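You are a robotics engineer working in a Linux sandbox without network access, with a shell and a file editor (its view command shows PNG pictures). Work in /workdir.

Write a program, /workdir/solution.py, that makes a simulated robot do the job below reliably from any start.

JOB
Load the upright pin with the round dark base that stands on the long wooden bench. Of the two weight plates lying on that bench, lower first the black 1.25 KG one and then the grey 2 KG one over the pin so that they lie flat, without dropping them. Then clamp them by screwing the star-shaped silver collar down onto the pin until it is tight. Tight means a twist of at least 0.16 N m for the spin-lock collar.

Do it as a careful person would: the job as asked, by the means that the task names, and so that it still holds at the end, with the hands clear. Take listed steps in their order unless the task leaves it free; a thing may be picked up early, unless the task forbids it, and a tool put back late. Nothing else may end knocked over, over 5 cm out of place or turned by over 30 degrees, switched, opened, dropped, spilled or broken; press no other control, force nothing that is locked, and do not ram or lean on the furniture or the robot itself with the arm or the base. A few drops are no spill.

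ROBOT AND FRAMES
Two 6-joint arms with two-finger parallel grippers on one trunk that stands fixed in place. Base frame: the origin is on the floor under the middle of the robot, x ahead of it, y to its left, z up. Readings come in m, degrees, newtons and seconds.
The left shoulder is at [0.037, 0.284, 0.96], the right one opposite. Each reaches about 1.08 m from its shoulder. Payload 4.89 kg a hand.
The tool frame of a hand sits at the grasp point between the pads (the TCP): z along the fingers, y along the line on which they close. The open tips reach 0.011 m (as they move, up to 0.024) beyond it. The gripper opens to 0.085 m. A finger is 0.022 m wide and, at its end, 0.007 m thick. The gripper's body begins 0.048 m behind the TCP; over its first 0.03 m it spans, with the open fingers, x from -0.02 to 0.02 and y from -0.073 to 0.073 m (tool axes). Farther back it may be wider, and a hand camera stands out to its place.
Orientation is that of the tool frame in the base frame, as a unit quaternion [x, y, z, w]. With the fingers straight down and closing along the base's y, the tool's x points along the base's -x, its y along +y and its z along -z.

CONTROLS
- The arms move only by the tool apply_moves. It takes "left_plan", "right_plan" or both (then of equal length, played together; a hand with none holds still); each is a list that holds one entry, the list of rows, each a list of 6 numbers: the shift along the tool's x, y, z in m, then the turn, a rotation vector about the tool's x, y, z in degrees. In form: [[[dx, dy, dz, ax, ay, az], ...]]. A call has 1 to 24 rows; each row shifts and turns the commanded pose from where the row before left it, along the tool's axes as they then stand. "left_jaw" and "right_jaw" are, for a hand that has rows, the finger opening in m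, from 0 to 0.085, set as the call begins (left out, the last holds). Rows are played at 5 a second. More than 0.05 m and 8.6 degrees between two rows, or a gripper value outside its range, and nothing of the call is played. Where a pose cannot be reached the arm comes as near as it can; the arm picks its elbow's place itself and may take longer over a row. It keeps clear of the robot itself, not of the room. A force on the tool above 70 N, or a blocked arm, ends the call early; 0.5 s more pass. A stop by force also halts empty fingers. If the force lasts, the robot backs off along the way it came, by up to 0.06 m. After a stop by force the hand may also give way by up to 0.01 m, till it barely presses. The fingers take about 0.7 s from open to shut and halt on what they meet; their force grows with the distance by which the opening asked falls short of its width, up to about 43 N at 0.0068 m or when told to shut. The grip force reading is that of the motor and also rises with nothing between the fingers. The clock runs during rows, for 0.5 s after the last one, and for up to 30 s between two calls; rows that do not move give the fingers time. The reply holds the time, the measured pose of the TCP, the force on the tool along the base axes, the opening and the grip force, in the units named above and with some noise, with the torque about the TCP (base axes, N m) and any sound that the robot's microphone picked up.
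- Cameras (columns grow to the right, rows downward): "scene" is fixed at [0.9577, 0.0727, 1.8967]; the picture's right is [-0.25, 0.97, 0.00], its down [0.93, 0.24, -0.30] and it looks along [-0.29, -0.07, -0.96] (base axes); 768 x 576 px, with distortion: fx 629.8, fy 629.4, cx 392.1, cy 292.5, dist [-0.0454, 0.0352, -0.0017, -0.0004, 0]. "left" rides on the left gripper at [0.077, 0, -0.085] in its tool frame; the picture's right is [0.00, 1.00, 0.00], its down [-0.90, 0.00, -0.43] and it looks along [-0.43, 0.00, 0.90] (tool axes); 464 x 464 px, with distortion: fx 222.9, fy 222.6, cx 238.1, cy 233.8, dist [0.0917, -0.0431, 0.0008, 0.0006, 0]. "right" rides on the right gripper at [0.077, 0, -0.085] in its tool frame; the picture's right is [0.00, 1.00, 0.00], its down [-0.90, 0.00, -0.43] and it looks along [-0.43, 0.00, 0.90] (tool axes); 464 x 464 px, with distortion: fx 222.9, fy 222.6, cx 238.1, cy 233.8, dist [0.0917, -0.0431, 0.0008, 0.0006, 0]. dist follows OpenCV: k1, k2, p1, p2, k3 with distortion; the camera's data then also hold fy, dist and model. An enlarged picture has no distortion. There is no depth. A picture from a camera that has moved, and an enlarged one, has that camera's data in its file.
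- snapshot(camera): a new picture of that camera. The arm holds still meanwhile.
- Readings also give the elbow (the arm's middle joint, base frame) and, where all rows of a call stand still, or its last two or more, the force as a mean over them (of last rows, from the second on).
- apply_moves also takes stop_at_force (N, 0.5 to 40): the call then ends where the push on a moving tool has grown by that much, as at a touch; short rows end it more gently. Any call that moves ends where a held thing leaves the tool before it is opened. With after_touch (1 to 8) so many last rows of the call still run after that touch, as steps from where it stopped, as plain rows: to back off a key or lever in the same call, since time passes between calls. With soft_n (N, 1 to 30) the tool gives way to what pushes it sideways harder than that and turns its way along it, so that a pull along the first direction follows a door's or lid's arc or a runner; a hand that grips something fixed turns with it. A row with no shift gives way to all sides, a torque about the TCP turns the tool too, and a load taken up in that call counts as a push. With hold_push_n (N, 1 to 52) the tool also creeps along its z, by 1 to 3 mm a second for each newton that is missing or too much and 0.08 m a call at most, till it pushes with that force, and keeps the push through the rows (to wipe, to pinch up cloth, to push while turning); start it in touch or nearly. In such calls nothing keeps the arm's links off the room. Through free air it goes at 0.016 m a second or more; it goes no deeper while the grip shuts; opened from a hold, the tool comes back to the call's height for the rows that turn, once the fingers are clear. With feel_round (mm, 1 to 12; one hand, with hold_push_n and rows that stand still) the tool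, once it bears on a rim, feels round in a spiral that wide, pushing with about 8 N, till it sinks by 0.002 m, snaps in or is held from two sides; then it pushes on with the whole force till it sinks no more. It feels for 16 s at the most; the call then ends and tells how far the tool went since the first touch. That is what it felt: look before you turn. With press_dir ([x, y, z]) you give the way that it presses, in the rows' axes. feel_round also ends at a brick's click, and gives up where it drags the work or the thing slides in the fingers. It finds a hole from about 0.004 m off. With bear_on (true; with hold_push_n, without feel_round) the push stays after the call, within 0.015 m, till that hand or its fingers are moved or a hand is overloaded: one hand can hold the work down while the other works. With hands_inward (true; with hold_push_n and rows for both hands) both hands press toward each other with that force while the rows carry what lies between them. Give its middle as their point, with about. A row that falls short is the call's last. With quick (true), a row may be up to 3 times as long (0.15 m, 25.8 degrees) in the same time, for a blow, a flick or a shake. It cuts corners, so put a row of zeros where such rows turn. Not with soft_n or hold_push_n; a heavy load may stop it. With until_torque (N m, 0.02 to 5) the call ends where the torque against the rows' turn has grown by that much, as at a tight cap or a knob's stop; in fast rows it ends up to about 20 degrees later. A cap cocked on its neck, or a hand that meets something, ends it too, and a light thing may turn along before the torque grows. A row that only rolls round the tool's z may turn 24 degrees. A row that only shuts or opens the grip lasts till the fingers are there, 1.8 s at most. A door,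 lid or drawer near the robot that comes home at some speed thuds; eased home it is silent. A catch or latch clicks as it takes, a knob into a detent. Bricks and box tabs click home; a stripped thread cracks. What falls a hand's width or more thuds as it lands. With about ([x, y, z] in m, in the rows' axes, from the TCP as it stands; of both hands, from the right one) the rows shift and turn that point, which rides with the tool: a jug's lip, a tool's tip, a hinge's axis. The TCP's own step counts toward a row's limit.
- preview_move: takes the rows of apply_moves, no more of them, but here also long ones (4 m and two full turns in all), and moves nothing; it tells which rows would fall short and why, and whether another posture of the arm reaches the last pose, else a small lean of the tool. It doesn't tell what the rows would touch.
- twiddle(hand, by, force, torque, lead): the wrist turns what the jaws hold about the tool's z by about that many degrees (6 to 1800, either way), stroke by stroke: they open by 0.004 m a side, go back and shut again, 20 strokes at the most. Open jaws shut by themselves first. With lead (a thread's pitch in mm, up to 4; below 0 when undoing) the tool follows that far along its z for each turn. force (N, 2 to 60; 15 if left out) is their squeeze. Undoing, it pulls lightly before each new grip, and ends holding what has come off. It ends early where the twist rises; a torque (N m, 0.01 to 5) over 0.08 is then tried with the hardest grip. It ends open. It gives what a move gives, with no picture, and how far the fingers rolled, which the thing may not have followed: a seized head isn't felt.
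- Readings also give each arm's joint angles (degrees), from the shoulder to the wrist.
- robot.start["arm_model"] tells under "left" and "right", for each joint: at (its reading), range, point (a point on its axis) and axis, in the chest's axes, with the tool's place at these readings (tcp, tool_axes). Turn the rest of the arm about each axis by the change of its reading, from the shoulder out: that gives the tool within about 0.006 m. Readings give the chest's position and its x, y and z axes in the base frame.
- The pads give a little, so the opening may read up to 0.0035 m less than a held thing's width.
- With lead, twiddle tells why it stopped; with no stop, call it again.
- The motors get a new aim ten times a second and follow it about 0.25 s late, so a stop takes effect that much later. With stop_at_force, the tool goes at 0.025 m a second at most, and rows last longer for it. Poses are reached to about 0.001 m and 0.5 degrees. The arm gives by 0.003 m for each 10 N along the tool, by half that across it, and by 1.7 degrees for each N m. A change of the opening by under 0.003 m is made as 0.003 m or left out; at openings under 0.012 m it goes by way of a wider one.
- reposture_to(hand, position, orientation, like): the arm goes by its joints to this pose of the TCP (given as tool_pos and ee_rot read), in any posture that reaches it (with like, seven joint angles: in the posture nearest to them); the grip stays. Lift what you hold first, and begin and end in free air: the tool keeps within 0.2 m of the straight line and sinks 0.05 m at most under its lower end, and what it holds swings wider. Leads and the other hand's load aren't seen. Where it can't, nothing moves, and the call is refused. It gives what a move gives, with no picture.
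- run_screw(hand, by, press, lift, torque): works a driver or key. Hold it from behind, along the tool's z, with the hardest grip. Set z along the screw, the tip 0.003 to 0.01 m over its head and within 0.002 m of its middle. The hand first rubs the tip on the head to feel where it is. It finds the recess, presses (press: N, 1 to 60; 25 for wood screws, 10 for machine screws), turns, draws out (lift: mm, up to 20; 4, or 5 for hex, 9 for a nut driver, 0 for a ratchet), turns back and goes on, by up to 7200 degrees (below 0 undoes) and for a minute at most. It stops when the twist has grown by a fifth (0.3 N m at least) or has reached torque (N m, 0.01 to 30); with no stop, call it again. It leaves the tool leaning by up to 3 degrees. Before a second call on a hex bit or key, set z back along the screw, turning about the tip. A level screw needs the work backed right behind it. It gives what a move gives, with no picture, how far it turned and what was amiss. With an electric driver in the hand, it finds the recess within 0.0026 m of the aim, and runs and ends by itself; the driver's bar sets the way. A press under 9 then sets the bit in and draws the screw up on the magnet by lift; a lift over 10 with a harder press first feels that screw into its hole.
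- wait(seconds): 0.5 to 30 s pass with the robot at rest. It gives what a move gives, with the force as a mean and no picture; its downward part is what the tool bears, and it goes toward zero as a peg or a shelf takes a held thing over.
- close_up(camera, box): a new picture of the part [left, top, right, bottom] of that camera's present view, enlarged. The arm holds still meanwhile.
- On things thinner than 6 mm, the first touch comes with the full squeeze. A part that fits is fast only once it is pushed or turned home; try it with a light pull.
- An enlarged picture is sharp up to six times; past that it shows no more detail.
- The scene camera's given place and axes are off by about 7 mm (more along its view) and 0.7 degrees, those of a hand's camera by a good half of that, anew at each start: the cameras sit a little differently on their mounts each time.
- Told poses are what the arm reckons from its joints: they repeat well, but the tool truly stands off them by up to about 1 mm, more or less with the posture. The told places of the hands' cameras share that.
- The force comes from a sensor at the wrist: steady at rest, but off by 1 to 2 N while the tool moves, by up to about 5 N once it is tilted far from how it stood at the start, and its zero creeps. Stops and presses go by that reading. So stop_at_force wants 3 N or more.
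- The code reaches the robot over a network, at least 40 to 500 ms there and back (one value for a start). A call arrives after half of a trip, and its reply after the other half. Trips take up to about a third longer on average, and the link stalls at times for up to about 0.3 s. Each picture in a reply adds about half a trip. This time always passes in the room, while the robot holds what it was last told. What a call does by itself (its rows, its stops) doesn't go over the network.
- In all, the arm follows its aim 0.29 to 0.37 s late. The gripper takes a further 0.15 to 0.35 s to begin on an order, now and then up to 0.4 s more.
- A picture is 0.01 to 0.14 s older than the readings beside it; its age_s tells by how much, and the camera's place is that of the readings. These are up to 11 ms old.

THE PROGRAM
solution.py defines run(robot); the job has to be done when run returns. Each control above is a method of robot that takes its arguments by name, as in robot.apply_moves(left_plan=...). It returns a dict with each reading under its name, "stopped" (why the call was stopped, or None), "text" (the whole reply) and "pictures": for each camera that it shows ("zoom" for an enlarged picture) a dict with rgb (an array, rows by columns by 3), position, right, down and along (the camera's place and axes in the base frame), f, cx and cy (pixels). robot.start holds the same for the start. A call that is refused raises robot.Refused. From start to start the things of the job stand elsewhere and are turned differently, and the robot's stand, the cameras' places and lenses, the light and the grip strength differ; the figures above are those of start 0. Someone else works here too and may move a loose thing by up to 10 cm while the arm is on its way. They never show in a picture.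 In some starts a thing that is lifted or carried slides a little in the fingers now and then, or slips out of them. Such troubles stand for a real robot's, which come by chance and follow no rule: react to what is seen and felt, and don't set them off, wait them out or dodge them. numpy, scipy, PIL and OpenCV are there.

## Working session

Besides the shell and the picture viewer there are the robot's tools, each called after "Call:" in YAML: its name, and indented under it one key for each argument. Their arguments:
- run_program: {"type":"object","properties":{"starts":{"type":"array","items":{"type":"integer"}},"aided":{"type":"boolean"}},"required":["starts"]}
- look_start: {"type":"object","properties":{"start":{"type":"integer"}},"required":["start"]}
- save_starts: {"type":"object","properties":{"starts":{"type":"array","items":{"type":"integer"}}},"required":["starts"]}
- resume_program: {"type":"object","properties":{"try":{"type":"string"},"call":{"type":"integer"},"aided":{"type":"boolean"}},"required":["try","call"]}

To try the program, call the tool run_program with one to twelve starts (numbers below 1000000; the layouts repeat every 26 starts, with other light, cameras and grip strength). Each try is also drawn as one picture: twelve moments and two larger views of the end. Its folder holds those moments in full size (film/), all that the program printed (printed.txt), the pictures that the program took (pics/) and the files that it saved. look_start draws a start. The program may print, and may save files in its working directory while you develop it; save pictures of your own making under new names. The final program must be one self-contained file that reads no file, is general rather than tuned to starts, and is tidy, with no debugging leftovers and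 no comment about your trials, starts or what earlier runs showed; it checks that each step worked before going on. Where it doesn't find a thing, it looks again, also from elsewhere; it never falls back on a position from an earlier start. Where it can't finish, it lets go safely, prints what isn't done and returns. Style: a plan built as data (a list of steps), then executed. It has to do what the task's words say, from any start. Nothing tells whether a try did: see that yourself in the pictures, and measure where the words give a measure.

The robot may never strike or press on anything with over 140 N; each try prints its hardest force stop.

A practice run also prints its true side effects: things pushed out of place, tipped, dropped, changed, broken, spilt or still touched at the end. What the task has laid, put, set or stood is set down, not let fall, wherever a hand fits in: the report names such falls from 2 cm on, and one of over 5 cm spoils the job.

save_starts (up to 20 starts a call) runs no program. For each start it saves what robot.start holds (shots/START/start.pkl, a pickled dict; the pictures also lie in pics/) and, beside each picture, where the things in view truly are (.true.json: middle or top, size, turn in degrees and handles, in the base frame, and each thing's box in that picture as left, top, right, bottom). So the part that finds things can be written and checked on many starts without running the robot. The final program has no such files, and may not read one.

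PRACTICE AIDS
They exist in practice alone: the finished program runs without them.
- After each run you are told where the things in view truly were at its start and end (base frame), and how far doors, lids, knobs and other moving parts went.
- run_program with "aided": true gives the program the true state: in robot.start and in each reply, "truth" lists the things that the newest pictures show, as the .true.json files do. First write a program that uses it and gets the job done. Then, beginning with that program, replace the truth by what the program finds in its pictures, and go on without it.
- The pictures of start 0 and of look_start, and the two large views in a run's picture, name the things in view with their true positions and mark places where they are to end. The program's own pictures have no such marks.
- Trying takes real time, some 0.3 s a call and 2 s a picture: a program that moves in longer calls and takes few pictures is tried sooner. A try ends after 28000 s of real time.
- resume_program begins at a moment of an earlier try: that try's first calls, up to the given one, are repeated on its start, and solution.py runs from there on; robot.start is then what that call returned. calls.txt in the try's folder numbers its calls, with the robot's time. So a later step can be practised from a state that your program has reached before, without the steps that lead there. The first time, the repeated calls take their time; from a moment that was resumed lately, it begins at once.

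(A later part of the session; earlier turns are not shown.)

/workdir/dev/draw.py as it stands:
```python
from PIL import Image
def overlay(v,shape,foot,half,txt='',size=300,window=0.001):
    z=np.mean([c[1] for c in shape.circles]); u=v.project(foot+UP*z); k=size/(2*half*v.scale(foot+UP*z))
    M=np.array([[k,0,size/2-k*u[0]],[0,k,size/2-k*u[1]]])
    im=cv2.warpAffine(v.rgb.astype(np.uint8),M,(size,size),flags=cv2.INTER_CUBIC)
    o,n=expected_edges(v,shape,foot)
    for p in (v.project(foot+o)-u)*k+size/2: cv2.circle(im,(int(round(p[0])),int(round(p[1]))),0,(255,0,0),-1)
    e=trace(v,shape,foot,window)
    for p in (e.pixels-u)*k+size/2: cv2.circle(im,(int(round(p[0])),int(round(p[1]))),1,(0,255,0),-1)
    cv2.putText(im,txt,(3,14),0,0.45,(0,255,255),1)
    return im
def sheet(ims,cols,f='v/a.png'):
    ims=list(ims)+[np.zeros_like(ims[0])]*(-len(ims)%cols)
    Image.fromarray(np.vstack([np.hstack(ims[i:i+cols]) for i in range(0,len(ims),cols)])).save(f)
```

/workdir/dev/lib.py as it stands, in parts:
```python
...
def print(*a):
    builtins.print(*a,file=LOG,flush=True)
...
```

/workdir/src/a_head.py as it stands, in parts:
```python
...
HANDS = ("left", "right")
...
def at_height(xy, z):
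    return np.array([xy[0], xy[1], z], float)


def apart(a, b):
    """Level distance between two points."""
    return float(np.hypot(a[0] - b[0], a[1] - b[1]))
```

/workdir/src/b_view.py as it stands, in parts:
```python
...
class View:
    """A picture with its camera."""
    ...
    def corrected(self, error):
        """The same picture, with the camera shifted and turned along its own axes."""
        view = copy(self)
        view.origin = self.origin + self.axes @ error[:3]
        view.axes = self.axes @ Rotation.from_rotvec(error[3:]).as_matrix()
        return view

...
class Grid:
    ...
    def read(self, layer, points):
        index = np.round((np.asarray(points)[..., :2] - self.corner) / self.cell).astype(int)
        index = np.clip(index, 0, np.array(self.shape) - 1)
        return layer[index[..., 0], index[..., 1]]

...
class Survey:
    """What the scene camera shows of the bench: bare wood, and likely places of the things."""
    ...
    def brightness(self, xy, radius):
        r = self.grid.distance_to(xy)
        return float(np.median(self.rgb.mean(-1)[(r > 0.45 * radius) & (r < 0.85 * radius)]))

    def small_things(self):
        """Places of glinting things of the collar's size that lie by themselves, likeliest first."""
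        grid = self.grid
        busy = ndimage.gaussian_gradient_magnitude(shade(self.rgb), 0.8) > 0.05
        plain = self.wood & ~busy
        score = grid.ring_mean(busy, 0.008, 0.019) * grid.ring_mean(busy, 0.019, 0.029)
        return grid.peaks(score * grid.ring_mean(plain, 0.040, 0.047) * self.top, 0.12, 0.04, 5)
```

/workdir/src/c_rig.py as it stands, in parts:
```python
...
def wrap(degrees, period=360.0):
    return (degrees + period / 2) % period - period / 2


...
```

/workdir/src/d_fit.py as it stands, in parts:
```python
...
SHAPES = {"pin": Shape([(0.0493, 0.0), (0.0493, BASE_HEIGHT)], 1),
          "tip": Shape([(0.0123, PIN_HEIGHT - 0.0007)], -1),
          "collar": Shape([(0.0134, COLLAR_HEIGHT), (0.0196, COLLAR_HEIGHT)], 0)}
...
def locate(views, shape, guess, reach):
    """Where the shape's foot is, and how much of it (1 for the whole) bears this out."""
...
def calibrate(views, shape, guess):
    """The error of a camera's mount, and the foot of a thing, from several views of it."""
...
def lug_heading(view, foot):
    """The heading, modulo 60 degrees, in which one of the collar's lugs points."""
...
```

Call:
run_program:
  starts: [1,2,3,4,6,7,8,14,18,21,22,23]
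  aided: true

```text
start 1: the program ran to its end; ended at 86 s after 41 calls; force stops 0; side effects: none; picture: runs/012_start1/film.png
truly, at the start (base frame, m): weight plate middle [0.793, 0.417, 0.79], turned -86.0 degrees; loading pin middle [0.805, 0.011, 0.819], turned -145.0 degrees; weight plate middle [0.832, -0.504, 0.79], turned -133.0 degrees
truly, at the end (base frame, m): weight plate middle [0.793, 0.417, 0.79], turned -86.0 degrees; loading pin middle [0.805, 0.011, 0.819], turned -145.0 degrees; weight plate middle [0.832, -0.504, 0.79], turned -133.0 degrees
truly, parts that move: cream keyboard space key slides from 0 (shut) to 4 (open) mm: -0 at the start, -0 to -0 on the way, -0 at the end; cream keyboard alt key slides from 0 (shut) to 4 (open) mm: -0 at the start, -0 to -0 on the way, -0 at the end; cream keyboard second alt key slides from 0 (shut) to 4 (open) mm: -0 at the start, -0 to -0 on the way, -0 at the end; cream keyboard sys key slides from 0 (shut) to 4 (open) mm: -0 at the start, -0 to -0 on the way, -0 at the end; cream keyboard b key slides from 0 (shut) to 4 (open) mm: -0 at the start, -0 to -0 on the way, -0 at the end; cream keyboard v key slides from 0 (shut) to 4 (open) mm: -0 at the start, -0 to -0 on the way, -0 at the end; cream keyboard n key slides from 0 (shut) to 4 (open) mm: -0 at the start, -0 to -0 on the way, -0 at the end; cream keyboard c key slides from 0 (shut) to 4 (open) mm: -0 at the start, -0 to -0 on the way, -0 at the end

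start 2: the program ran to its end; ended at 78 s after 41 calls; force stops 0; side effects: none; picture: runs/012_start2/film.png
truly, at the start (base frame, m): weight plate middle [0.793, 0.334, 0.79], turned -81.0 degrees; loading pin middle [0.754, 0.101, 0.819], turned 6.0 degrees; weight plate middle [0.772, -0.349, 0.79], turned -148.0 degrees; spin-lock collar middle [0.82, -0.07, 0.791], turned -90.0 degrees
truly, at the end (base frame, m): weight plate middle [0.793, 0.334, 0.79], turned -81.0 degrees; loading pin middle [0.754, 0.101, 0.819], turned 6.0 degrees; weight plate middle [0.772, -0.349, 0.79], turned -148.0 degrees
truly, parts that move: cream keyboard second alt key slides from 0 (shut) to 4 (open) mm: -0 at the start, -0 to -0 on the way, -0 at the end; cream keyboard space key slides from 0 (shut) to 4 (open) mm: -0 at the start, -0 to -0 on the way, -0 at the end; cream keyboard fn key slides from 0 (shut) to 4 (open) mm: -0 at the start, -0 to -0 on the way, -0 at the end; cream keyboard menu key slides from 0 (shut) to 4 (open) mm: -0 at the start, -0 to -0 on the way, -0 at the end; cream keyboard m key slides from 0 (shut) to 4 (open) mm: -0 at the start, -0 to -0 on the way, -0 at the end; cream keyboard comma key slides from 0 (shut) to 4 (open) mm: -0 at the start, -0 to -0 on the way, -0 at the end; cream keyboard n key slides from 0 (shut) to 4 (open) mm: -0 at the start, -0 to -0 on the way, -0 at the end; cream keyboard dot key slides from 0 (shut) to 4 (open) mm: -0 at the start, -0 to -0 on the way, -0 at the end

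start 3: the program ran to its end; ended at 79 s after 41 calls; force stops 0; side effects: none; picture: runs/012_start3/film.png
truly, at the start (base frame, m): weight plate middle [0.78, 0.44, 0.79], turned 22.0 degrees; loading pin middle [0.738, 0.12, 0.819], turned 90.0 degrees; weight plate middle [0.861, -0.333, 0.79], turned -7.0 degrees; spin-lock collar middle [0.87, -0.07, 0.791], turned -90.0 degrees
truly, at the end (base frame, m): weight plate middle [0.78, 0.44, 0.79], turned 22.0 degrees; loading pin middle [0.738, 0.12, 0.819], turned 90.0 degrees; weight plate middle [0.861, -0.333, 0.79], turned -7.0 degrees
truly, parts that move: cream keyboard second alt key slides from 0 (shut) to 4 (open) mm: -0 at the start, -0 to -0 on the way, -0 at the end; cream keyboard space key slides from 0 (shut) to 4 (open) mm: -0 at the start, -0 to -0 on the way, -0 at the end; cream keyboard fn key slides from 0 (shut) to 4 (open) mm: -0 at the start, -0 to -0 on the way, -0 at the end; cream keyboard menu key slides from 0 (shut) to 4 (open) mm: -0 at the start, -0 to -0 on the way, -0 at the end; cream keyboard m key slides from 0 (shut) to 4 (open) mm: -0 at the start, -0 to -0 on the way, -0 at the end; cream keyboard comma key slides from 0 (shut) to 4 (open) mm: -0 at the start, -0 to -0 on the way, -0 at the end; cream keyboard n key slides from 0 (shut) to 4 (open) mm: -0 at the start, -0 to -0 on the way, -0 at the end; cream keyboard dot key slides from 0 (shut) to 4 (open) mm: -0 at the start, -0 to -0 on the way, -0 at the end

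start 4: the program ran to its end; ended at 103 s after 41 calls; force stops 0; side effects: none; picture: runs/012_start4/film.png
truly, at the start (base frame, m): weight plate middle [0.764, 0.219, 0.79], turned 19.0 degrees; loading pin middle [0.912, 0.038, 0.819], turned 18.0 degrees; weight plate middle [0.804, -0.334, 0.79], turned 157.0 degrees; cream keyboard second alt key middle [0.976, 0.27, 0.806], slid to -0.0 (shut 0.0, open 0.004); cream keyboard fn key middle [0.976, 0.247, 0.806], slid to -0.0 (shut 0.0, open 0.004); cream keyboard menu key middle [0.976, 0.223, 0.806], slid to -0.0 (shut 0.0, open 0.004); cream keyboard second control key middle [0.976, 0.199, 0.806], slid to -0.0 (shut 0.0, open 0.004); cream keyboard space key middle [0.976, 0.342, 0.806], slid to -0.0 (shut 0.0, open 0.004); cream keyboard dot key middle [0.995, 0.268, 0.806], slid to -0.0 (shut 0.0, open 0.004); cream keyboard comma key middle [0.995, 0.287, 0.806], slid to -0.0 (shut 0.0, open 0.004); cream keyboard query key middle [0.995, 0.249, 0.806], slid to -0.0 (shut 0.0, open 0.004); cream keyboard m key middle [0.995, 0.306, 0.806], slid to -0.0 (shut 0.0, open 0.004); cream keyboard second shift key middle [0.995, 0.213, 0.806], slid to -0.0 (shut 0.0, open 0.004); cream keyboard n key middle [0.995, 0.325, 0.806], slid to -0.0 (shut 0.0, open 0.004); cream keyboard b key middle [0.995, 0.344, 0.806], slid to -0.0 (shut 0.0, open 0.004); cream keyboard alt key middle [0.976, 0.413, 0.806], slid to -0.0 (shut 0.0, open 0.004)
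truly, at the end (base frame, m): weight plate middle [0.764, 0.219, 0.79], turned 19.0 degrees; loading pin middle [0.827, 0.01, 0.819], turned 18.0 degrees; weight plate middle [0.804, -0.334, 0.79], turned 157.0 degrees
truly, parts that move: cream keyboard second alt key slides from 0 (shut) to 4 (open) mm: -0 at the start, -0 to -0 on the way, -0 at the end; cream keyboard fn key slides from 0 (shut) to 4 (open) mm: -0 at the start, -0 to -0 on the way, -0 at the end; cream keyboard menu key slides from 0 (shut) to 4 (open) mm: -0 at the start, -0 to -0 on the way, -0 at the end; cream keyboard second control key slides from 0 (shut) to 4 (open) mm: -0 at the start, -0 to -0 on the way, -0 at the end; cream keyboard space key slides from 0 (shut) to 4 (open) mm: -0 at the start, -0 to -0 on the way, -0 at the end; cream keyboard dot key slides from 0 (shut) to 4 (open) mm: -0 at the start, -0 to -0 on the way, -0 at the end; cream keyboard comma key slides from 0 (shut) to 4 (open) mm: -0 at the start, -0 to -0 on the way, -0 at the end; cream keyboard query key slides from 0 (shut) to 4 (open) mm: -0 at the start, -0 to -0 on the way, -0 at the end

start 6: the program ran to its end; ended at 79 s after 41 calls; force stops 0; side effects: none; picture: runs/012_start6/film.png
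truly, at the start (base frame, m): weight plate middle [0.709, 0.555, 0.79], turned 164.0 degrees; loading pin middle [0.704, 0.111, 0.819], turned 8.0 degrees; weight plate middle [0.722, -0.371, 0.79], turned -67.0 degrees; cream keyboard second alt key middle [0.926, 0.32, 0.806], slid to -0.0 (shut 0.0, open 0.004); cream keyboard fn key middle [0.926, 0.297, 0.806], slid to -0.0 (shut 0.0, open 0.004); cream keyboard menu key middle [0.926, 0.273, 0.806], slid to -0.0 (shut 0.0, open 0.004); cream keyboard space key middle [0.926, 0.392, 0.806], slid to -0.0 (shut 0.0, open 0.004); cream keyboard second control key middle [0.926, 0.249, 0.806], slid to -0.0 (shut 0.0, open 0.004); cream keyboard dot key middle [0.945, 0.318, 0.806], slid to -0.0 (shut 0.0, open 0.004); cream keyboard comma key middle [0.945, 0.337, 0.806], slid to -0.0 (shut 0.0, open 0.004); cream keyboard query key middle [0.945, 0.299, 0.806], slid to -0.0 (shut 0.0, open 0.004); cream keyboard m key middle [0.945, 0.356, 0.806], slid to -0.0 (shut 0.0, open 0.004); cream keyboard n key middle [0.945, 0.375, 0.806], slid to -0.0 (shut 0.0, open 0.004); cream keyboard second shift key middle [0.945, 0.263, 0.806], slid to -0.0 (shut 0.0, open 0.004); cream keyboard b key middle [0.945, 0.394, 0.806], slid to -0.0 (shut 0.0, open 0.004); cream keyboard v key middle [0.945, 0.413, 0.806], slid to -0.0 (shut 0.0, open 0.004)
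truly, at the end (base frame, m): weight plate middle [0.709, 0.555, 0.79], turned 164.0 degrees; loading pin middle [0.704, 0.111, 0.819], turned 8.0 degrees; weight plate middle [0.722, -0.371, 0.79], turned -67.0 degrees
truly, parts that move: cream keyboard second alt key slides from 0 (shut) to 4 (open) mm: -0 at the start, -0 to -0 on the way, -0 at the end; cream keyboard fn key slides from 0 (shut) to 4 (open) mm: -0 at the start, -0 to -0 on the way, -0 at the end; cream keyboard menu key slides from 0 (shut) to 4 (open) mm: -0 at the start, -0 to -0 on the way, -0 at the end; cream keyboard space key slides from 0 (shut) to 4 (open) mm: -0 at the start, -0 to -0 on the way, -0 at the end; cream keyboard second control key slides from 0 (shut) to 4 (open) mm: -0 at the start, -0 to -0 on the way, -0 at the end; cream keyboard dot key slides from 0 (shut) to 4 (open) mm: -0 at the start, -0 to -0 on the way, -0 at the end; cream keyboard comma key slides from 0 (shut) to 4 (open) mm: -0 at the start, -0 to -0 on the way, -0 at the end; cream keyboard query key slides from 0 (shut) to 4 (open) mm: -0 at the start, -0 to -0 on the way, -0 at the end

start 7: the program ran to its end; ended at 88 s after 41 calls; force stops 0; side effects: none; picture: runs/012_start7/film.png
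truly, at the start (base frame, m): weight plate middle [0.845, 0.261, 0.79], turned 180.0 degrees; loading pin middle [0.749, -0.028, 0.819], turned -17.0 degrees; weight plate middle [0.839, -0.367, 0.79], turned -28.0 degrees
truly, at the end (base frame, m): weight plate middle [0.845, 0.261, 0.79], turned 180.0 degrees; loading pin middle [0.749, -0.028, 0.819], turned -17.0 degrees; weight plate middle [0.839, -0.367, 0.79], turned -28.0 degrees
truly, parts that move: cream keyboard space key slides from 0 (shut) to 4 (open) mm: -0 at the start, -0 to -0 on the way, -0 at the end; cream keyboard alt key slides from 0 (shut) to 4 (open) mm: -0 at the start, -0 to -0 on the way, -0 at the end; cream keyboard second alt key slides from 0 (shut) to 4 (open) mm: -0 at the start, -0 to -0 on the way, -0 at the end; cream keyboard sys key slides from 0 (shut) to 4 (open) mm: -0 at the start, -0 to -0 on the way, -0 at the end; cream keyboard b key slides from 0 (shut) to 4 (open) mm: -0 at the start, -0 to -0 on the way, -0 at the end; cream keyboard v key slides from 0 (shut) to 4 (open) mm: -0 at the start, -0 to -0 on the way, -0 at the end; cream keyboard n key slides from 0 (shut) to 4 (open) mm: -0 at the start, -0 to -0 on the way, -0 at the end; cream keyboard c key slides from 0 (shut) to 4 (open) mm: -0 at the start, -0 to -0 on the way, -0 at the end

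start 8: the program ran to its end; ended at 83 s after 41 calls; force stops 0; side effects: none; picture: runs/012_start8/film.png
truly, at the start (base frame, m): weight plate middle [0.86, 0.348, 0.79], turned -97.0 degrees; loading pin middle [0.856, 0.175, 0.819], turned -136.0 degrees; weight plate middle [0.838, -0.358, 0.79], turned -12.0 degrees
truly, at the end (base frame, m): weight plate middle [0.86, 0.348, 0.79], turned -97.0 degrees; loading pin middle [0.856, 0.175, 0.819], turned -136.0 degrees; weight plate middle [0.838, -0.358, 0.79], turned -12.0 degrees
truly, parts that move: cream keyboard fn key slides from 0 (shut) to 4 (open) mm: -0 at the start, -0 to -0 on the way, -0 at the end; cream keyboard second alt key slides from 0 (shut) to 4 (open) mm: -0 at the start, -0 to -0 on the way, -0 at the end; cream keyboard menu key slides from 0 (shut) to 4 (open) mm: -0 at the start, -0 to -0 on the way, -0 at the end; cream keyboard second control key slides from 0 (shut) to 4 (open) mm: -0 at the start, -0 to -0 on the way, -0 at the end; cream keyboard query key slides from 0 (shut) to 4 (open) mm: -0 at the start, -0 to -0 on the way, -0 at the end; cream keyboard space key slides from 0 (shut) to 4 (open) mm: -0 at the start, -0 to -0 on the way, -0 at the end; cream keyboard dot key slides from 0 (shut) to 4 (open) mm: -0 at the start, -0 to -0 on the way, -0 at the end; cream keyboard second shift key slides from 0 (shut) to 4 (open) mm: -0 at the start, -0 to -0 on the way, -0 at the end

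start 14: the program ran to its end; ended at 97 s after 42 calls; force stops 0; side effects: none; picture: runs/012_start14/film.png
truly, at the start (base frame, m): weight plate middle [0.766, 0.299, 0.79], turned 91.0 degrees; loading pin middle [0.863, 0.129, 0.819], turned -13.0 degrees; weight plate middle [0.802, -0.236, 0.79], turned 176.0 degrees
truly, at the end (base frame, m): weight plate middle [0.766, 0.299, 0.79], turned 91.0 degrees; loading pin middle [0.899, 0.198, 0.819], turned -13.0 degrees; weight plate middle [0.802, -0.236, 0.79], turned 176.0 degrees
truly, parts that move: cream keyboard fn key slides from 0 (shut) to 4 (open) mm: -0 at the start, -0 to -0 on the way, -0 at the end; cream keyboard second alt key slides from 0 (shut) to 4 (open) mm: -0 at the start, -0 to -0 on the way, -0 at the end; cream keyboard menu key slides from 0 (shut) to 4 (open) mm: -0 at the start, -0 to -0 on the way, -0 at the end; cream keyboard second control key slides from 0 (shut) to 4 (open) mm: -0 at the start, -0 to -0 on the way, -0 at the end; cream keyboard query key slides from 0 (shut) to 4 (open) mm: -0 at the start, -0 to -0 on the way, -0 at the end; cream keyboard space key slides from 0 (shut) to 4 (open) mm: -0 at the start, -0 to -0 on the way, -0 at the end; cream keyboard dot key slides from 0 (shut) to 4 (open) mm: -0 at the start, -0 to -0 on the way, -0 at the end; cream keyboard comma key slides from 0 (shut) to 4 (open) mm: -0 at the start, -0 to -0 on the way, -0 at the end

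start 18: the program ran to its end; ended at 88 s after 41 calls; force stops 0; side effects: none; picture: runs/012_start18/film.png
truly, at the start (base frame, m): weight plate middle [0.855, 0.34, 0.79], turned -7.0 degrees; loading pin middle [0.863, 0.047, 0.819], turned 40.0 degrees; weight plate middle [0.839, -0.331, 0.79], turned -121.0 degrees
truly, at the end (base frame, m): weight plate middle [0.855, 0.34, 0.79], turned -7.0 degrees; loading pin middle [0.878, 0.117, 0.819], turned 38.0 degrees; weight plate middle [0.839, -0.331, 0.79], turned -121.0 degrees
truly, parts that move: cream keyboard second alt key slides from 0 (shut) to 4 (open) mm: -0 at the start, -0 to -0 on the way, -0 at the end; cream keyboard space key slides from 0 (shut) to 4 (open) mm: -0 at the start, -0 to -0 on the way, -0 at the end; cream keyboard fn key slides from 0 (shut) to 4 (open) mm: -0 at the start, -0 to -0 on the way, -0 at the end; cream keyboard menu key slides from 0 (shut) to 4 (open) mm: -0 at the start, -0 to -0 on the way, -0 at the end; cream keyboard m key slides from 0 (shut) to 4 (open) mm: -0 at the start, -0 to -0 on the way, -0 at the end; cream keyboard comma key slides from 0 (shut) to 4 (open) mm: -0 at the start, -0 to -0 on the way, -0 at the end; cream keyboard n key slides from 0 (shut) to 4 (open) mm: -0 at the start, -0 to -0 on the way, -0 at the end; cream keyboard dot key slides from 0 (shut) to 4 (open) mm: -0 at the start, -0 to -0 on the way, -0 at the end

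start 21: the program ran to its end; ended at 87 s after 41 calls; force stops 0; side effects: none; picture: runs/012_start21/film.png
truly, at the start (base frame, m): weight plate middle [0.865, 0.419, 0.79], turned 165.0 degrees; loading pin middle [0.952, 0.037, 0.819], turned 167.0 degrees; weight plate middle [0.832, -0.353, 0.79], turned 119.0 degrees; spin-lock collar middle [0.92, -0.07, 0.791], turned -90.0 degrees
truly, at the end (base frame, m): weight plate middle [0.865, 0.419, 0.79], turned 165.0 degrees; loading pin middle [0.952, 0.037, 0.819], turned 167.0 degrees; weight plate middle [0.832, -0.353, 0.79], turned 119.0 degrees
truly, parts that move: cream keyboard second alt key slides from 0 (shut) to 4 (open) mm: -0 at the start, -0 to -0 on the way, -0 at the end; cream keyboard space key slides from 0 (shut) to 4 (open) mm: -0 at the start, -0 to -0 on the way, -0 at the end; cream keyboard fn key slides from 0 (shut) to 4 (open) mm: -0 at the start, -0 to -0 on the way, -0 at the end; cream keyboard menu key slides from 0 (shut) to 4 (open) mm: -0 at the start, -0 to -0 on the way, -0 at the end; cream keyboard second control key slides from 0 (shut) to 4 (open) mm: -0 at the start, -0 to -0 on the way, -0 at the end; cream keyboard m key slides from 0 (shut) to 4 (open) mm: -0 at the start, -0 to -0 on the way, -0 at the end; cream keyboard comma key slides from 0 (shut) to 4 (open) mm: -0 at the start, -0 to -0 on the way, -0 at the end; cream keyboard n key slides from 0 (shut) to 4 (open) mm: -0 at the start, -0 to -0 on the way, -0 at the end

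start 22: the program ran to its end; ended at 86 s after 41 calls; force stops 0; side effects: none; picture: runs/012_start22/film.png
truly, at the start (base frame, m): weight plate middle [0.804, 0.266, 0.79], turned -80.0 degrees; loading pin middle [0.71, 0.046, 0.819], turned 107.0 degrees; weight plate middle [0.716, -0.165, 0.79], turned 75.0 degrees
truly, at the end (base frame, m): weight plate middle [0.804, 0.266, 0.79], turned -80.0 degrees; loading pin middle [0.71, 0.046, 0.819], turned 107.0 degrees; weight plate middle [0.716, -0.165, 0.79], turned 75.0 degrees
truly, parts that move: cream keyboard fn key slides from 0 (shut) to 4 (open) mm: -0 at the start, -0 to -0 on the way, -0 at the end; cream keyboard second alt key slides from 0 (shut) to 4 (open) mm: -0 at the start, -0 to -0 on the way, -0 at the end; cream keyboard menu key slides from 0 (shut) to 4 (open) mm: -0 at the start, -0 to -0 on the way, -0 at the end; cream keyboard second control key slides from 0 (shut) to 4 (open) mm: -0 at the start, -0 to -0 on the way, -0 at the end; cream keyboard query key slides from 0 (shut) to 4 (open) mm: -0 at the start, -0 to -0 on the way, -0 at the end; cream keyboard dot key slides from 0 (shut) to 4 (open) mm: -0 at the start, -0 to -0 on the way, -0 at the end; cream keyboard second shift key slides from 0 (shut) to 4 (open) mm: -0 at the start, -0 to -0 on the way, -0 at the end; cream keyboard comma key slides from 0 (shut) to 4 (open) mm: -0 at the start, -0 to -0 on the way, -0 at the end

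start 23: the program ran to its end; ended at 94 s after 41 calls; force stops 0; side effects: none; picture: runs/012_start23/film.png
truly, at the start (base frame, m): weight plate middle [0.713, 0.353, 0.79], turned -76.0 degrees; loading pin middle [0.879, 0.086, 0.819], turned -13.0 degrees; weight plate middle [0.797, -0.269, 0.79], turned 94.0 degrees; cream keyboard second control key middle [0.926, 0.249, 0.806], slid to -0.0 (shut 0.0, open 0.004); cream keyboard menu key middle [0.926, 0.273, 0.806], slid to -0.0 (shut 0.0, open 0.004); cream keyboard fn key middle [0.926, 0.297, 0.806], slid to -0.0 (shut 0.0, open 0.004); cream keyboard second alt key middle [0.926, 0.32, 0.806], slid to -0.0 (shut 0.0, open 0.004); spin-lock collar middle [0.82, -0.02, 0.791], turned -90.0 degrees; thumb screw middle [0.92, 0.2, 0.786], turned 30.0 degrees; cream keyboard second shift key middle [0.945, 0.263, 0.806], slid to -0.0 (shut 0.0, open 0.004); cream keyboard query key middle [0.945, 0.299, 0.806], slid to -0.0 (shut 0.0, open 0.004); cream keyboard dot key middle [0.945, 0.318, 0.806], slid to -0.0 (shut 0.0, open 0.004); cream keyboard comma key middle [0.945, 0.337, 0.806], slid to -0.0 (shut 0.0, open 0.004); orange keycap middle [0.964, 0.259, 0.806], turned -90.0 degrees; cream keyboard space key middle [0.926, 0.392, 0.806], slid to -0.0 (shut 0.0, open 0.004); cream keyboard m key middle [0.945, 0.356, 0.806], slid to -0.0 (shut 0.0, open 0.004)
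truly, at the end (base frame, m): weight plate middle [0.713, 0.353, 0.79], turned -76.0 degrees; loading pin middle [0.879, 0.086, 0.819], turned -13.0 degrees; weight plate middle [0.797, -0.269, 0.79], turned 94.0 degrees
truly, parts that move: cream keyboard second control key slides from 0 (shut) to 4 (open) mm: -0 at the start, -0 to -0 on the way, -0 at the end; cream keyboard menu key slides from 0 (shut) to 4 (open) mm: -0 at the start, -0 to -0 on the way, -0 at the end; cream keyboard fn key slides from 0 (shut) to 4 (open) mm: -0 at the start, -0 to -0 on the way, -0 at the end; cream keyboard second alt key slides from 0 (shut) to 4 (open) mm: -0 at the start, -0 to -0 on the way, -0 at the end; cream keyboard second shift key slides from 0 (shut) to 4 (open) mm: -0 at the start, -0 to -0 on the way, -0 at the end; cream keyboard query key slides from 0 (shut) to 4 (open) mm: -0 at the start, -0 to -0 on the way, -0 at the end; cream keyboard dot key slides from 0 (shut) to 4 (open) mm: -0 at the start, -0 to -0 on the way, -0 at the end; cream keyboard comma key slides from 0 (shut) to 4 (open) mm: -0 at the start, -0 to -0 on the way, -0 at the end
```

```bash
cd /workdir; cat > dev/base.py <<'E'
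import pickle,sys,time,glob,json
exec(''.join(open(f).read() for f in sorted(glob.glob('/workdir/src/*.py'))))
exec(open('/workdir/dev/draw.py').read())
np.set_printoptions(precision=2,suppress=True,linewidth=200)
def runs(p): return sorted(glob.glob(p),key=lambda f:int(f.split('start')[1].split('/')[0]))
def true(d,name): return [at_height(t['centre'],0.78) for t in d['truth'] if t['name']==name]
E
cat > dev/t_c2.py <<'E'
exec(open('dev/base.py').read())
ims=[]; CAL={}
for f in runs('runs/012*/data.pkl'):
    D=pickle.load(open(f,'rb')); s=f.split('start')[1].split('/')[0]
    for hand in HANDS:
        ds=[d for d in D if d['hand']==hand and d['name']=='pin']
        tr=[true(d,'loading pin')[0] for d in ds]
        t0=time.time()
        try: err,foot=calibrate([View(d['pic']) for d in ds],SHAPES['pin'],tr[-1]+[.004,-.004,0])
        except Setback as e: print(s,hand,'FAIL',[round(apart(t,tr[-1]),3) for t in tr]); continue
        CAL[s,hand]=err
        out='%s %s %s %s e %s t%.1f'%(s,hand[0],err[:3]*1e3,np.degrees(err[3:]),(foot-tr[-1])*1e3,time.time()-t0)
        for d in D:
            if d['hand']==hand and d['name']=='collar':
                v=View(d['pic']).corrected(err); t=true(d,'spin-lock collar')[0]
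                p,q=locate([v],SHAPES['collar'],t+[.005,-.004,foot[2]-.78],0.02); a=lug_heading(v,p)
                out+=' | %s q%.2f a%.0f'%((p-t)[:2]*1e3,q,wrap(a-90,60))
                ims.append(overlay(v,SHAPES['collar'],p,0.04,'%s %s q%.2f a%.0f'%(s,(p-t)[:2]*1e3,q,wrap(a-90,60)),230))
        print(out)
sheet(ims,8); pickle.dump(CAL,open('dev/cal.pkl','wb'))
E
python3 dev/t_c2.py
```

```text
1 l [ 0.45  0.05 -1.33] [-0.04 -0.39 -0.28] e [-0.5  -0.14  0.23] t0.1 | [-0.45 -0.35] q0.97 a-0 | [-0.36 -0.13] q0.97 a0
1 r [ 4.4   1.02 -3.64] [0.29 0.17 0.04] e [0.18 0.05 0.05] t0.1 | [0.29 0.06] q0.97 a-1 | [0.28 0.05] q0.94 a-1
2 l [ 4.97 -0.64 -0.53] [-0.32  0.19  0.  ] e [-0.67  0.01 -0.33] t0.1 | [-0.51  0.13] q0.89 a-2 | [-0.72  0.02] q0.92 a-3
2 r [-2.77 -5.3  -0.35] [0.25 0.12 0.05] e [-0.08 -0.42 -0.41] t0.1 | [-0.16 -0.51] q0.93 a-1 | [ 0.01 -0.63] q0.97 a0
3 l [ 0.34 -0.51  7.17] [-0.15  0.18  0.08] e [-0.52 -0.61  0.3 ] t0.1 | [-0.36 -0.35] q0.97 a1 | [-0.45 -0.43] q0.96 a1
3 r [ 0.7  -2.78  7.18] [-0.09  0.34  0.27] e [ 0.08 -0.02  0.13] t0.1 | [-0.2  -0.05] q0.97 a-1 | [0.11 0.28] q0.95 a-0
4 left FAIL [0.089, 0.0, 0.0, 0.0, 0.0]
4 r [ 1.32  1.49 -4.72] [-0.15  0.7  -0.  ] e [-0.67  1.07 -0.45] t0.1 | [-0.01  0.43] q0.92 a-1 | [-0.14  0.52] q0.90 a-0
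6 l [-3.31 -2.38 -4.34] [-0.53 -0.4  -0.03] e [-0.28  0.04 -0.17] t0.1 | [-0.12  0.13] q0.97 a-2 | [-0.15  0.14] q0.94 a-2
6 r [ 0.13 -2.24  0.21] [-0.17  0.06 -0.03] e [-0.13  0.01 -0.1 ] t0.1 | [0.2  0.05] q0.97 a-1 | [ 0.18 -0.25] q0.97 a-0
7 l [ 2.28  0.18 -3.63] [ 0.08 -0.2  -0.17] e [-0.07 -0.27  0.24] t0.1 | [-0.09 -0.45] q0.98 a1 | [ 0.24 -0.5 ] q0.97 a1
7 r [2.78 1.95 6.28] [-0.04  0.63  0.01] e [-0.63  0.39 -0.1 ] t0.1 | [-0.35  0.16] q0.92 a-1 | [-0.03  0.38] q0.96 a-0
8 l [ 1.71 -1.31  6.44] [-0.08 -0.08 -0.09] e [0.45 0.06 0.77] t0.1 | [0.55 0.09] q0.89 a-2 | [0.46 0.03] q0.92 a-2
8 r [-1.32  2.44 -1.36] [-0.    0.07  0.13] e [ 0.62 -1.34  1.39] t0.1 | [ 0.35 -1.13] q0.94 a-1 | [ 0.37 -1.37] q0.94 a-0
14 left FAIL [0.078, 0.0, 0.0, 0.0, 0.0]
14 r [-2.13  0.65 -2.9 ] [ 0.19 -0.31 -0.01] e [0.18 0.06 0.17] t0.1 | [ 0.74 -0.28] q0.96 a-1 | [ 0.51 -0.29] q0.95 a0
18 left FAIL [0.072, 0.0, 0.0, 0.0, 0.0]
18 r [ 1.58 -2.36  0.65] [-0.31 -0.   -0.  ] e [-0.29 -0.03  0.1 ] t0.1 | [-0.   -0.49] q0.92 a-1 | [ 0.24 -0.46] q0.94 a-1
21 l [-5.71 -0.96 -6.71] [ 0.14 -0.03  0.04] e [-0.56 -0.11 -0.06] t0.1 | [-0.03 -0.17] q0.89 a1 | [-0.21 -0.14] q0.90 a1
21 r [ 2.95 -2.5  -2.82] [-0.04  0.22 -0.11] e [-0.69 -0.18 -0.44] t0.1 | [-0.23  0.02] q0.94 a-1 | [-0.44  0.3 ] q0.90 a-0
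22 l [-1.73 -5.06  2.76] [-0.44  0.32  0.06] e [ 0.14 -0.18 -0.5 ] t0.1 | [ 0.01 -0.25] q0.96 a-2 | [ 0.05 -0.29] q0.90 a-1
22 r [-2.16 -3.5  -3.4 ] [-0.09 -0.11 -0.05] e [ 0.11 -0.12 -0.31] t0.1 | [ 0.15 -0.45] q0.92 a-0 | [ 0.28 -0.19] q0.97 a0
23 l [-0.27  2.52  6.09] [-0.25  0.47  0.04] e [-0.2   0.34 -0.3 ] t0.1 | [-0.49  0.43] q0.94 a-1 | [-0.4   0.27] q0.94 a-1
23 r [ 1.18 -0.78  0.87] [0.46 0.24 0.02] e [0.02 0.28 0.09] t0.1 | [0.28 0.15] q0.97 a-1 | [0.2  0.31] q0.97 a-0
```

View /workdir/v/a.png

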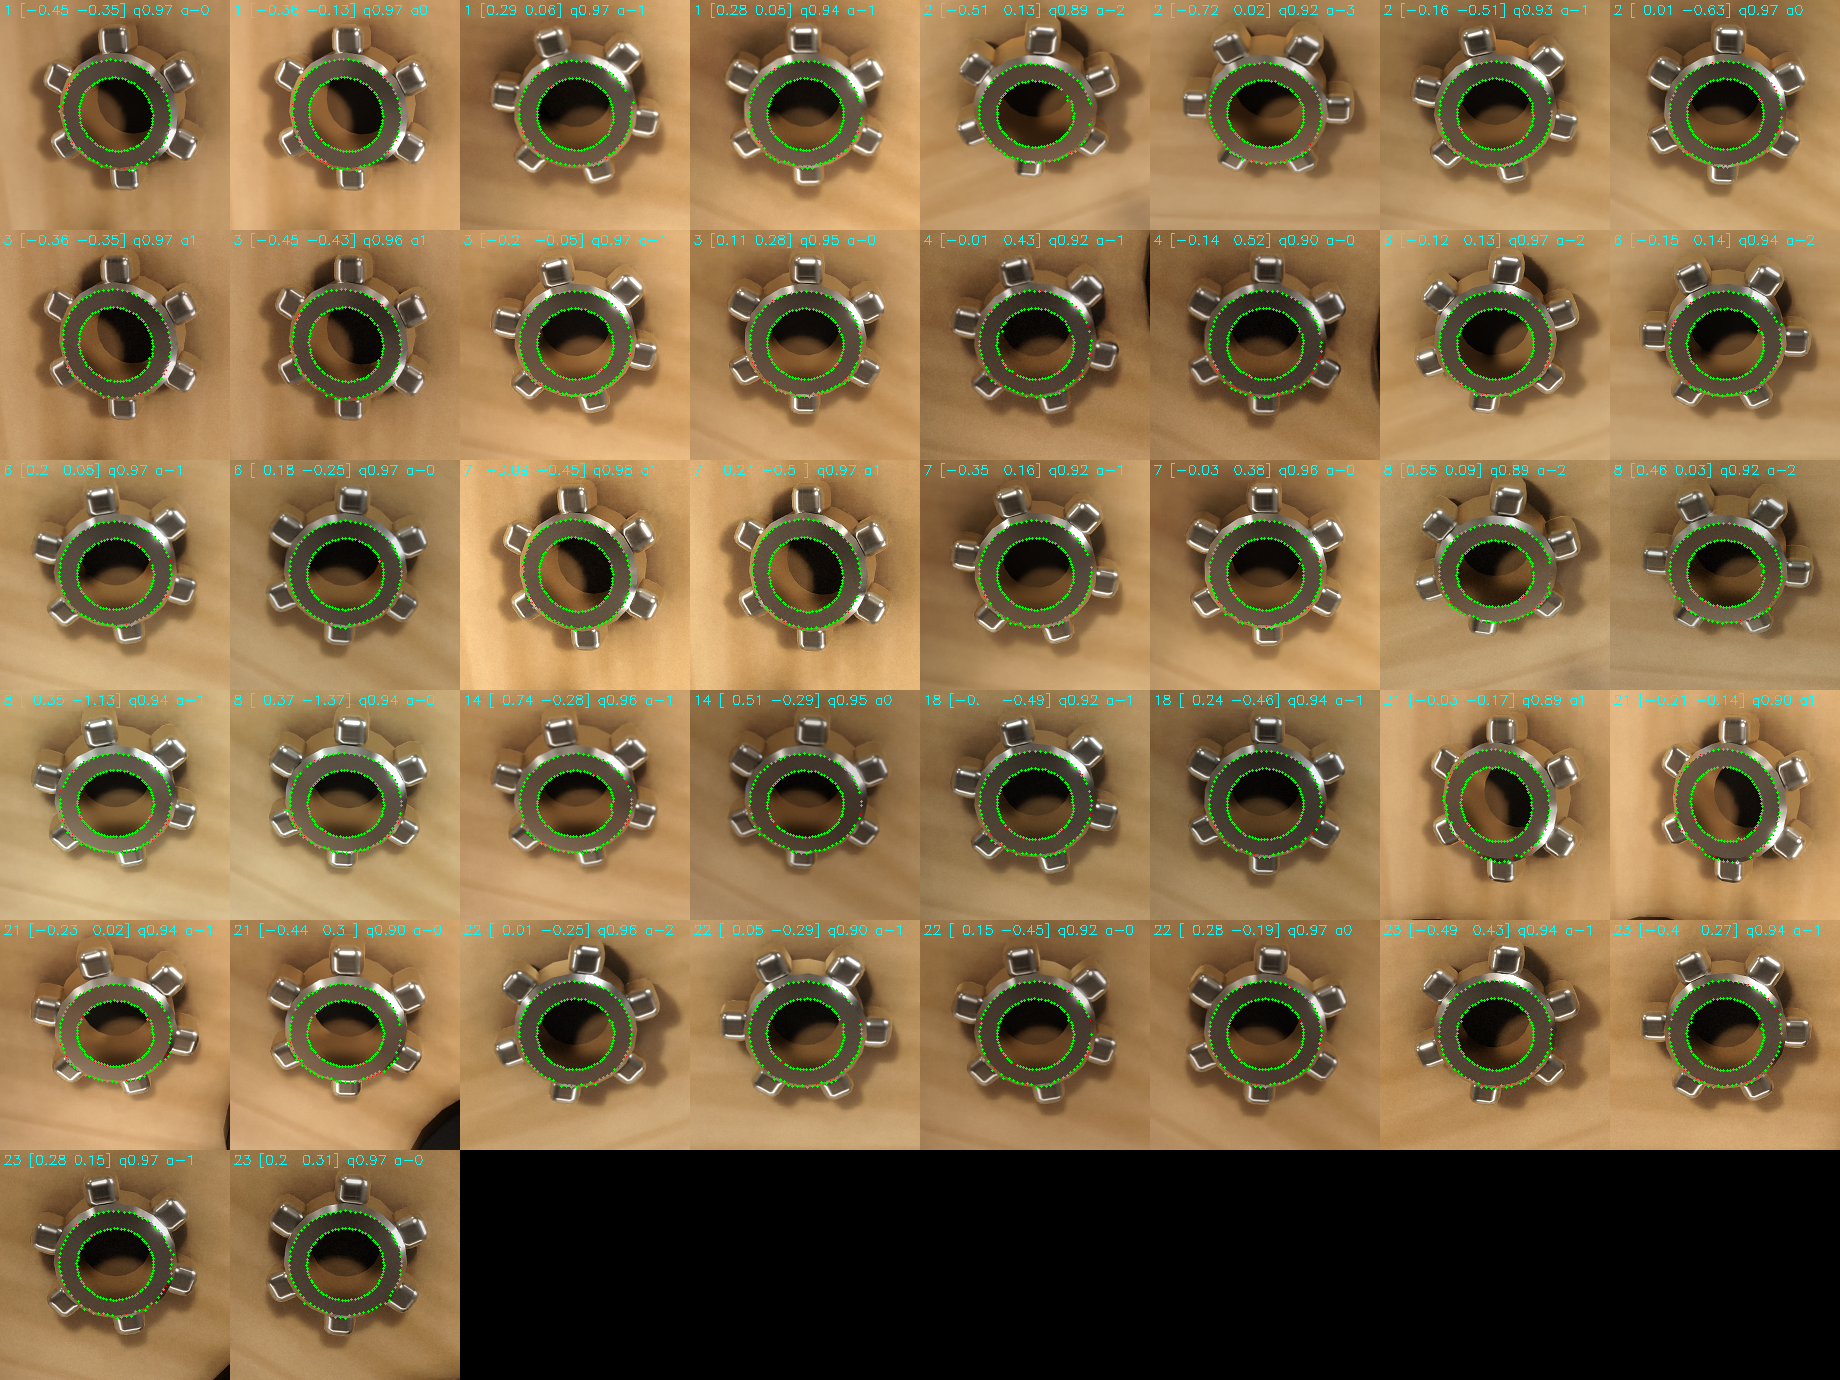

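```bash
cd /workdir; cat > dev/t_over.py <<'E'
exec(open('dev/base.py').read())
ims=[]
for f in runs('runs/012*/data.pkl'):
    D=pickle.load(open(f,'rb')); s=f.split('start')[1].split('/')[0]
    T={n:[t for d in D[:4] for t in true(d,n)] for n in('weight plate','loading pin','spin-lock collar')}
    row=[]
    for d in D[:2]:
        S=Survey(View(d['pic']),0.78); wb=np.median(S.rgb.mean(-1)[S.wood])
        def g(L,r,n): return ' '.join('%.2f(%d,b%.2f)'%(sc,min(apart(xy,x) for x in T[n])*1e3,S.brightness(xy,r)/wb) for sc,xy in L)
        print(s,d['hand'][0],'P',g(S.plates,.08,'weight plate'),'|B',g(S.bases,.05,'loading pin'),'|C',' '.join('%.2f(%d)'%(sc,apart(xy,T['spin-lock collar'][0])*1e3) for sc,xy in S.small_things()[:3]))
        im=S.rgb.copy(); im[S.wood]=im[S.wood]*0.5+[0,110,0]; im[~S.top]*=0.4; im[~S.seen]=0
        row.append(im[70:370,(0 if d['hand']=='right' else 330):(531 if d['hand']=='right' else 861)].astype(np.uint8))
    ims+=row[::-1]
sheet(ims,4); Image.open('v/a.png').resize((1900,1610),Image.LANCZOS).save('v/a.png')
E
python3 dev/t_over.py
```

```text
1 l P 1.00(1,b0.08) 0.72(310,b0.56) 0.61(511,b0.42) |B 0.89(11,b0.10) |C 0.71(6) 0.39(768) 0.35(789)
1 r P 1.00(12,b0.26) |B 0.88(15,b0.11) 0.63(277,b0.22) 0.62(500,b0.26) |C 0.74(8) 0.46(204) 0.45(254)
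2 l P 1.00(14,b0.09) 0.79(357,b0.49) 0.69(553,b0.23) |B 0.91(10,b0.11) 0.75(761,b0.25) 0.62(194,b0.09) |C 0.70(7) 0.44(236) 0.40(199)
2 r P 1.00(12,b0.24) |B 0.70(294,b0.14) |C 0.77(8) 0.42(244) 0.40(269)
3 l P 1.00(6,b0.08) 0.78(334,b0.49) |B 0.92(8,b0.12) 0.62(346,b0.16) |C 0.70(10) 0.42(235) 0.40(767)
3 r P 0.97(5,b0.26) |B 0.72(356,b0.13) |C 0.79(5) 0.43(233) 0.41(259)
4 l P 1.00(9,b0.10) 0.84(504,b0.47) |B 0.88(2,b0.12) 0.64(218,b0.10) 0.61(173,b0.19) |C 0.69(7) 0.40(203) 0.40(280)
4 r P 1.00(8,b0.22) |B 0.88(18,b0.12) 0.62(163,b0.15) |C 0.75(6) 0.45(223) 0.41(244)
6 l P 0.99(4,b0.07) |B 0.92(8,b0.13) 0.65(328,b0.24) |C 0.75(10) 0.44(243) 0.39(287)
6 r P 1.00(3,b0.25) |B 0.66(326,b0.12) |C 0.76(5) 0.43(235) 0.40(263)
7 l P 1.00(7,b0.10) 0.63(384,b0.56) 0.61(370,b0.31) |B 0.90(6,b0.09) 0.65(342,b0.19) 0.62(614,b0.18) 0.60(325,b0.12) |C 0.68(4) 0.40(789) 0.38(764)
7 r P 1.00(13,b0.29) |B 0.86(9,b0.09) |C 0.76(4) 0.39(521) 0.37(255)
8 l P 1.00(6,b0.08) 0.79(396,b0.45) |B 0.89(4,b0.09) 0.61(249,b0.19) |C 0.76(7) 0.41(776) 0.39(202)
8 r P 1.00(4,b0.23) |B 0.68(243,b0.13) |C 0.75(2) 0.43(230) 0.40(254)
14 l P 1.00(2,b0.07) 0.79(493,b0.48) |B 0.87(7,b0.10) 0.61(236,b0.26) |C 0.77(7) 0.38(286) 0.37(205)
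14 r P 1.00(0,b0.24) |B 0.68(227,b0.16) |C 0.71(9) 0.48(238) 0.45(512)
18 l P 1.00(2,b0.09) 0.78(352,b0.46) |B 0.86(5,b0.09) 0.63(223,b0.13) |C 0.73(5) 0.39(236) 0.39(763)
18 r P 1.00(7,b0.23) |B 0.88(5,b0.10) 0.69(219,b0.12) |C 0.74(4) 0.45(518) 0.44(230)
21 l P 1.00(3,b0.09) 0.63(328,b0.46) |B 0.88(13,b0.12) 0.68(193,b0.22) 0.60(592,b0.36) |C 0.71(12) 0.40(210) 0.37(797)
21 r P 1.00(5,b0.24) |B 0.90(11,b0.15) 0.68(179,b0.14) |C 0.77(8) 0.40(198) 0.39(255)
22 l P 1.00(3,b0.09) 0.76(465,b0.57) |B 0.86(2,b0.11) 0.63(644,b0.28) 0.62(332,b0.26) |C 0.75(5) 0.44(246) 0.40(287)
22 r P 1.00(2,b0.16) |B 0.65(321,b0.12) 0.61(5,b0.06) 0.61(175,b0.18) |C 0.72(11) 0.44(238) 0.39(267)
23 l P 1.00(12,b0.09) 0.66(425,b0.47) |B 0.84(12,b0.10) 0.61(153,b0.24) |C 0.74(7) 0.41(226) 0.40(279)
23 r P 1.00(5,b0.19) |B 0.88(4,b0.13) 0.71(158,b0.11) |C 0.81(10) 0.42(209) 0.38(266)
```

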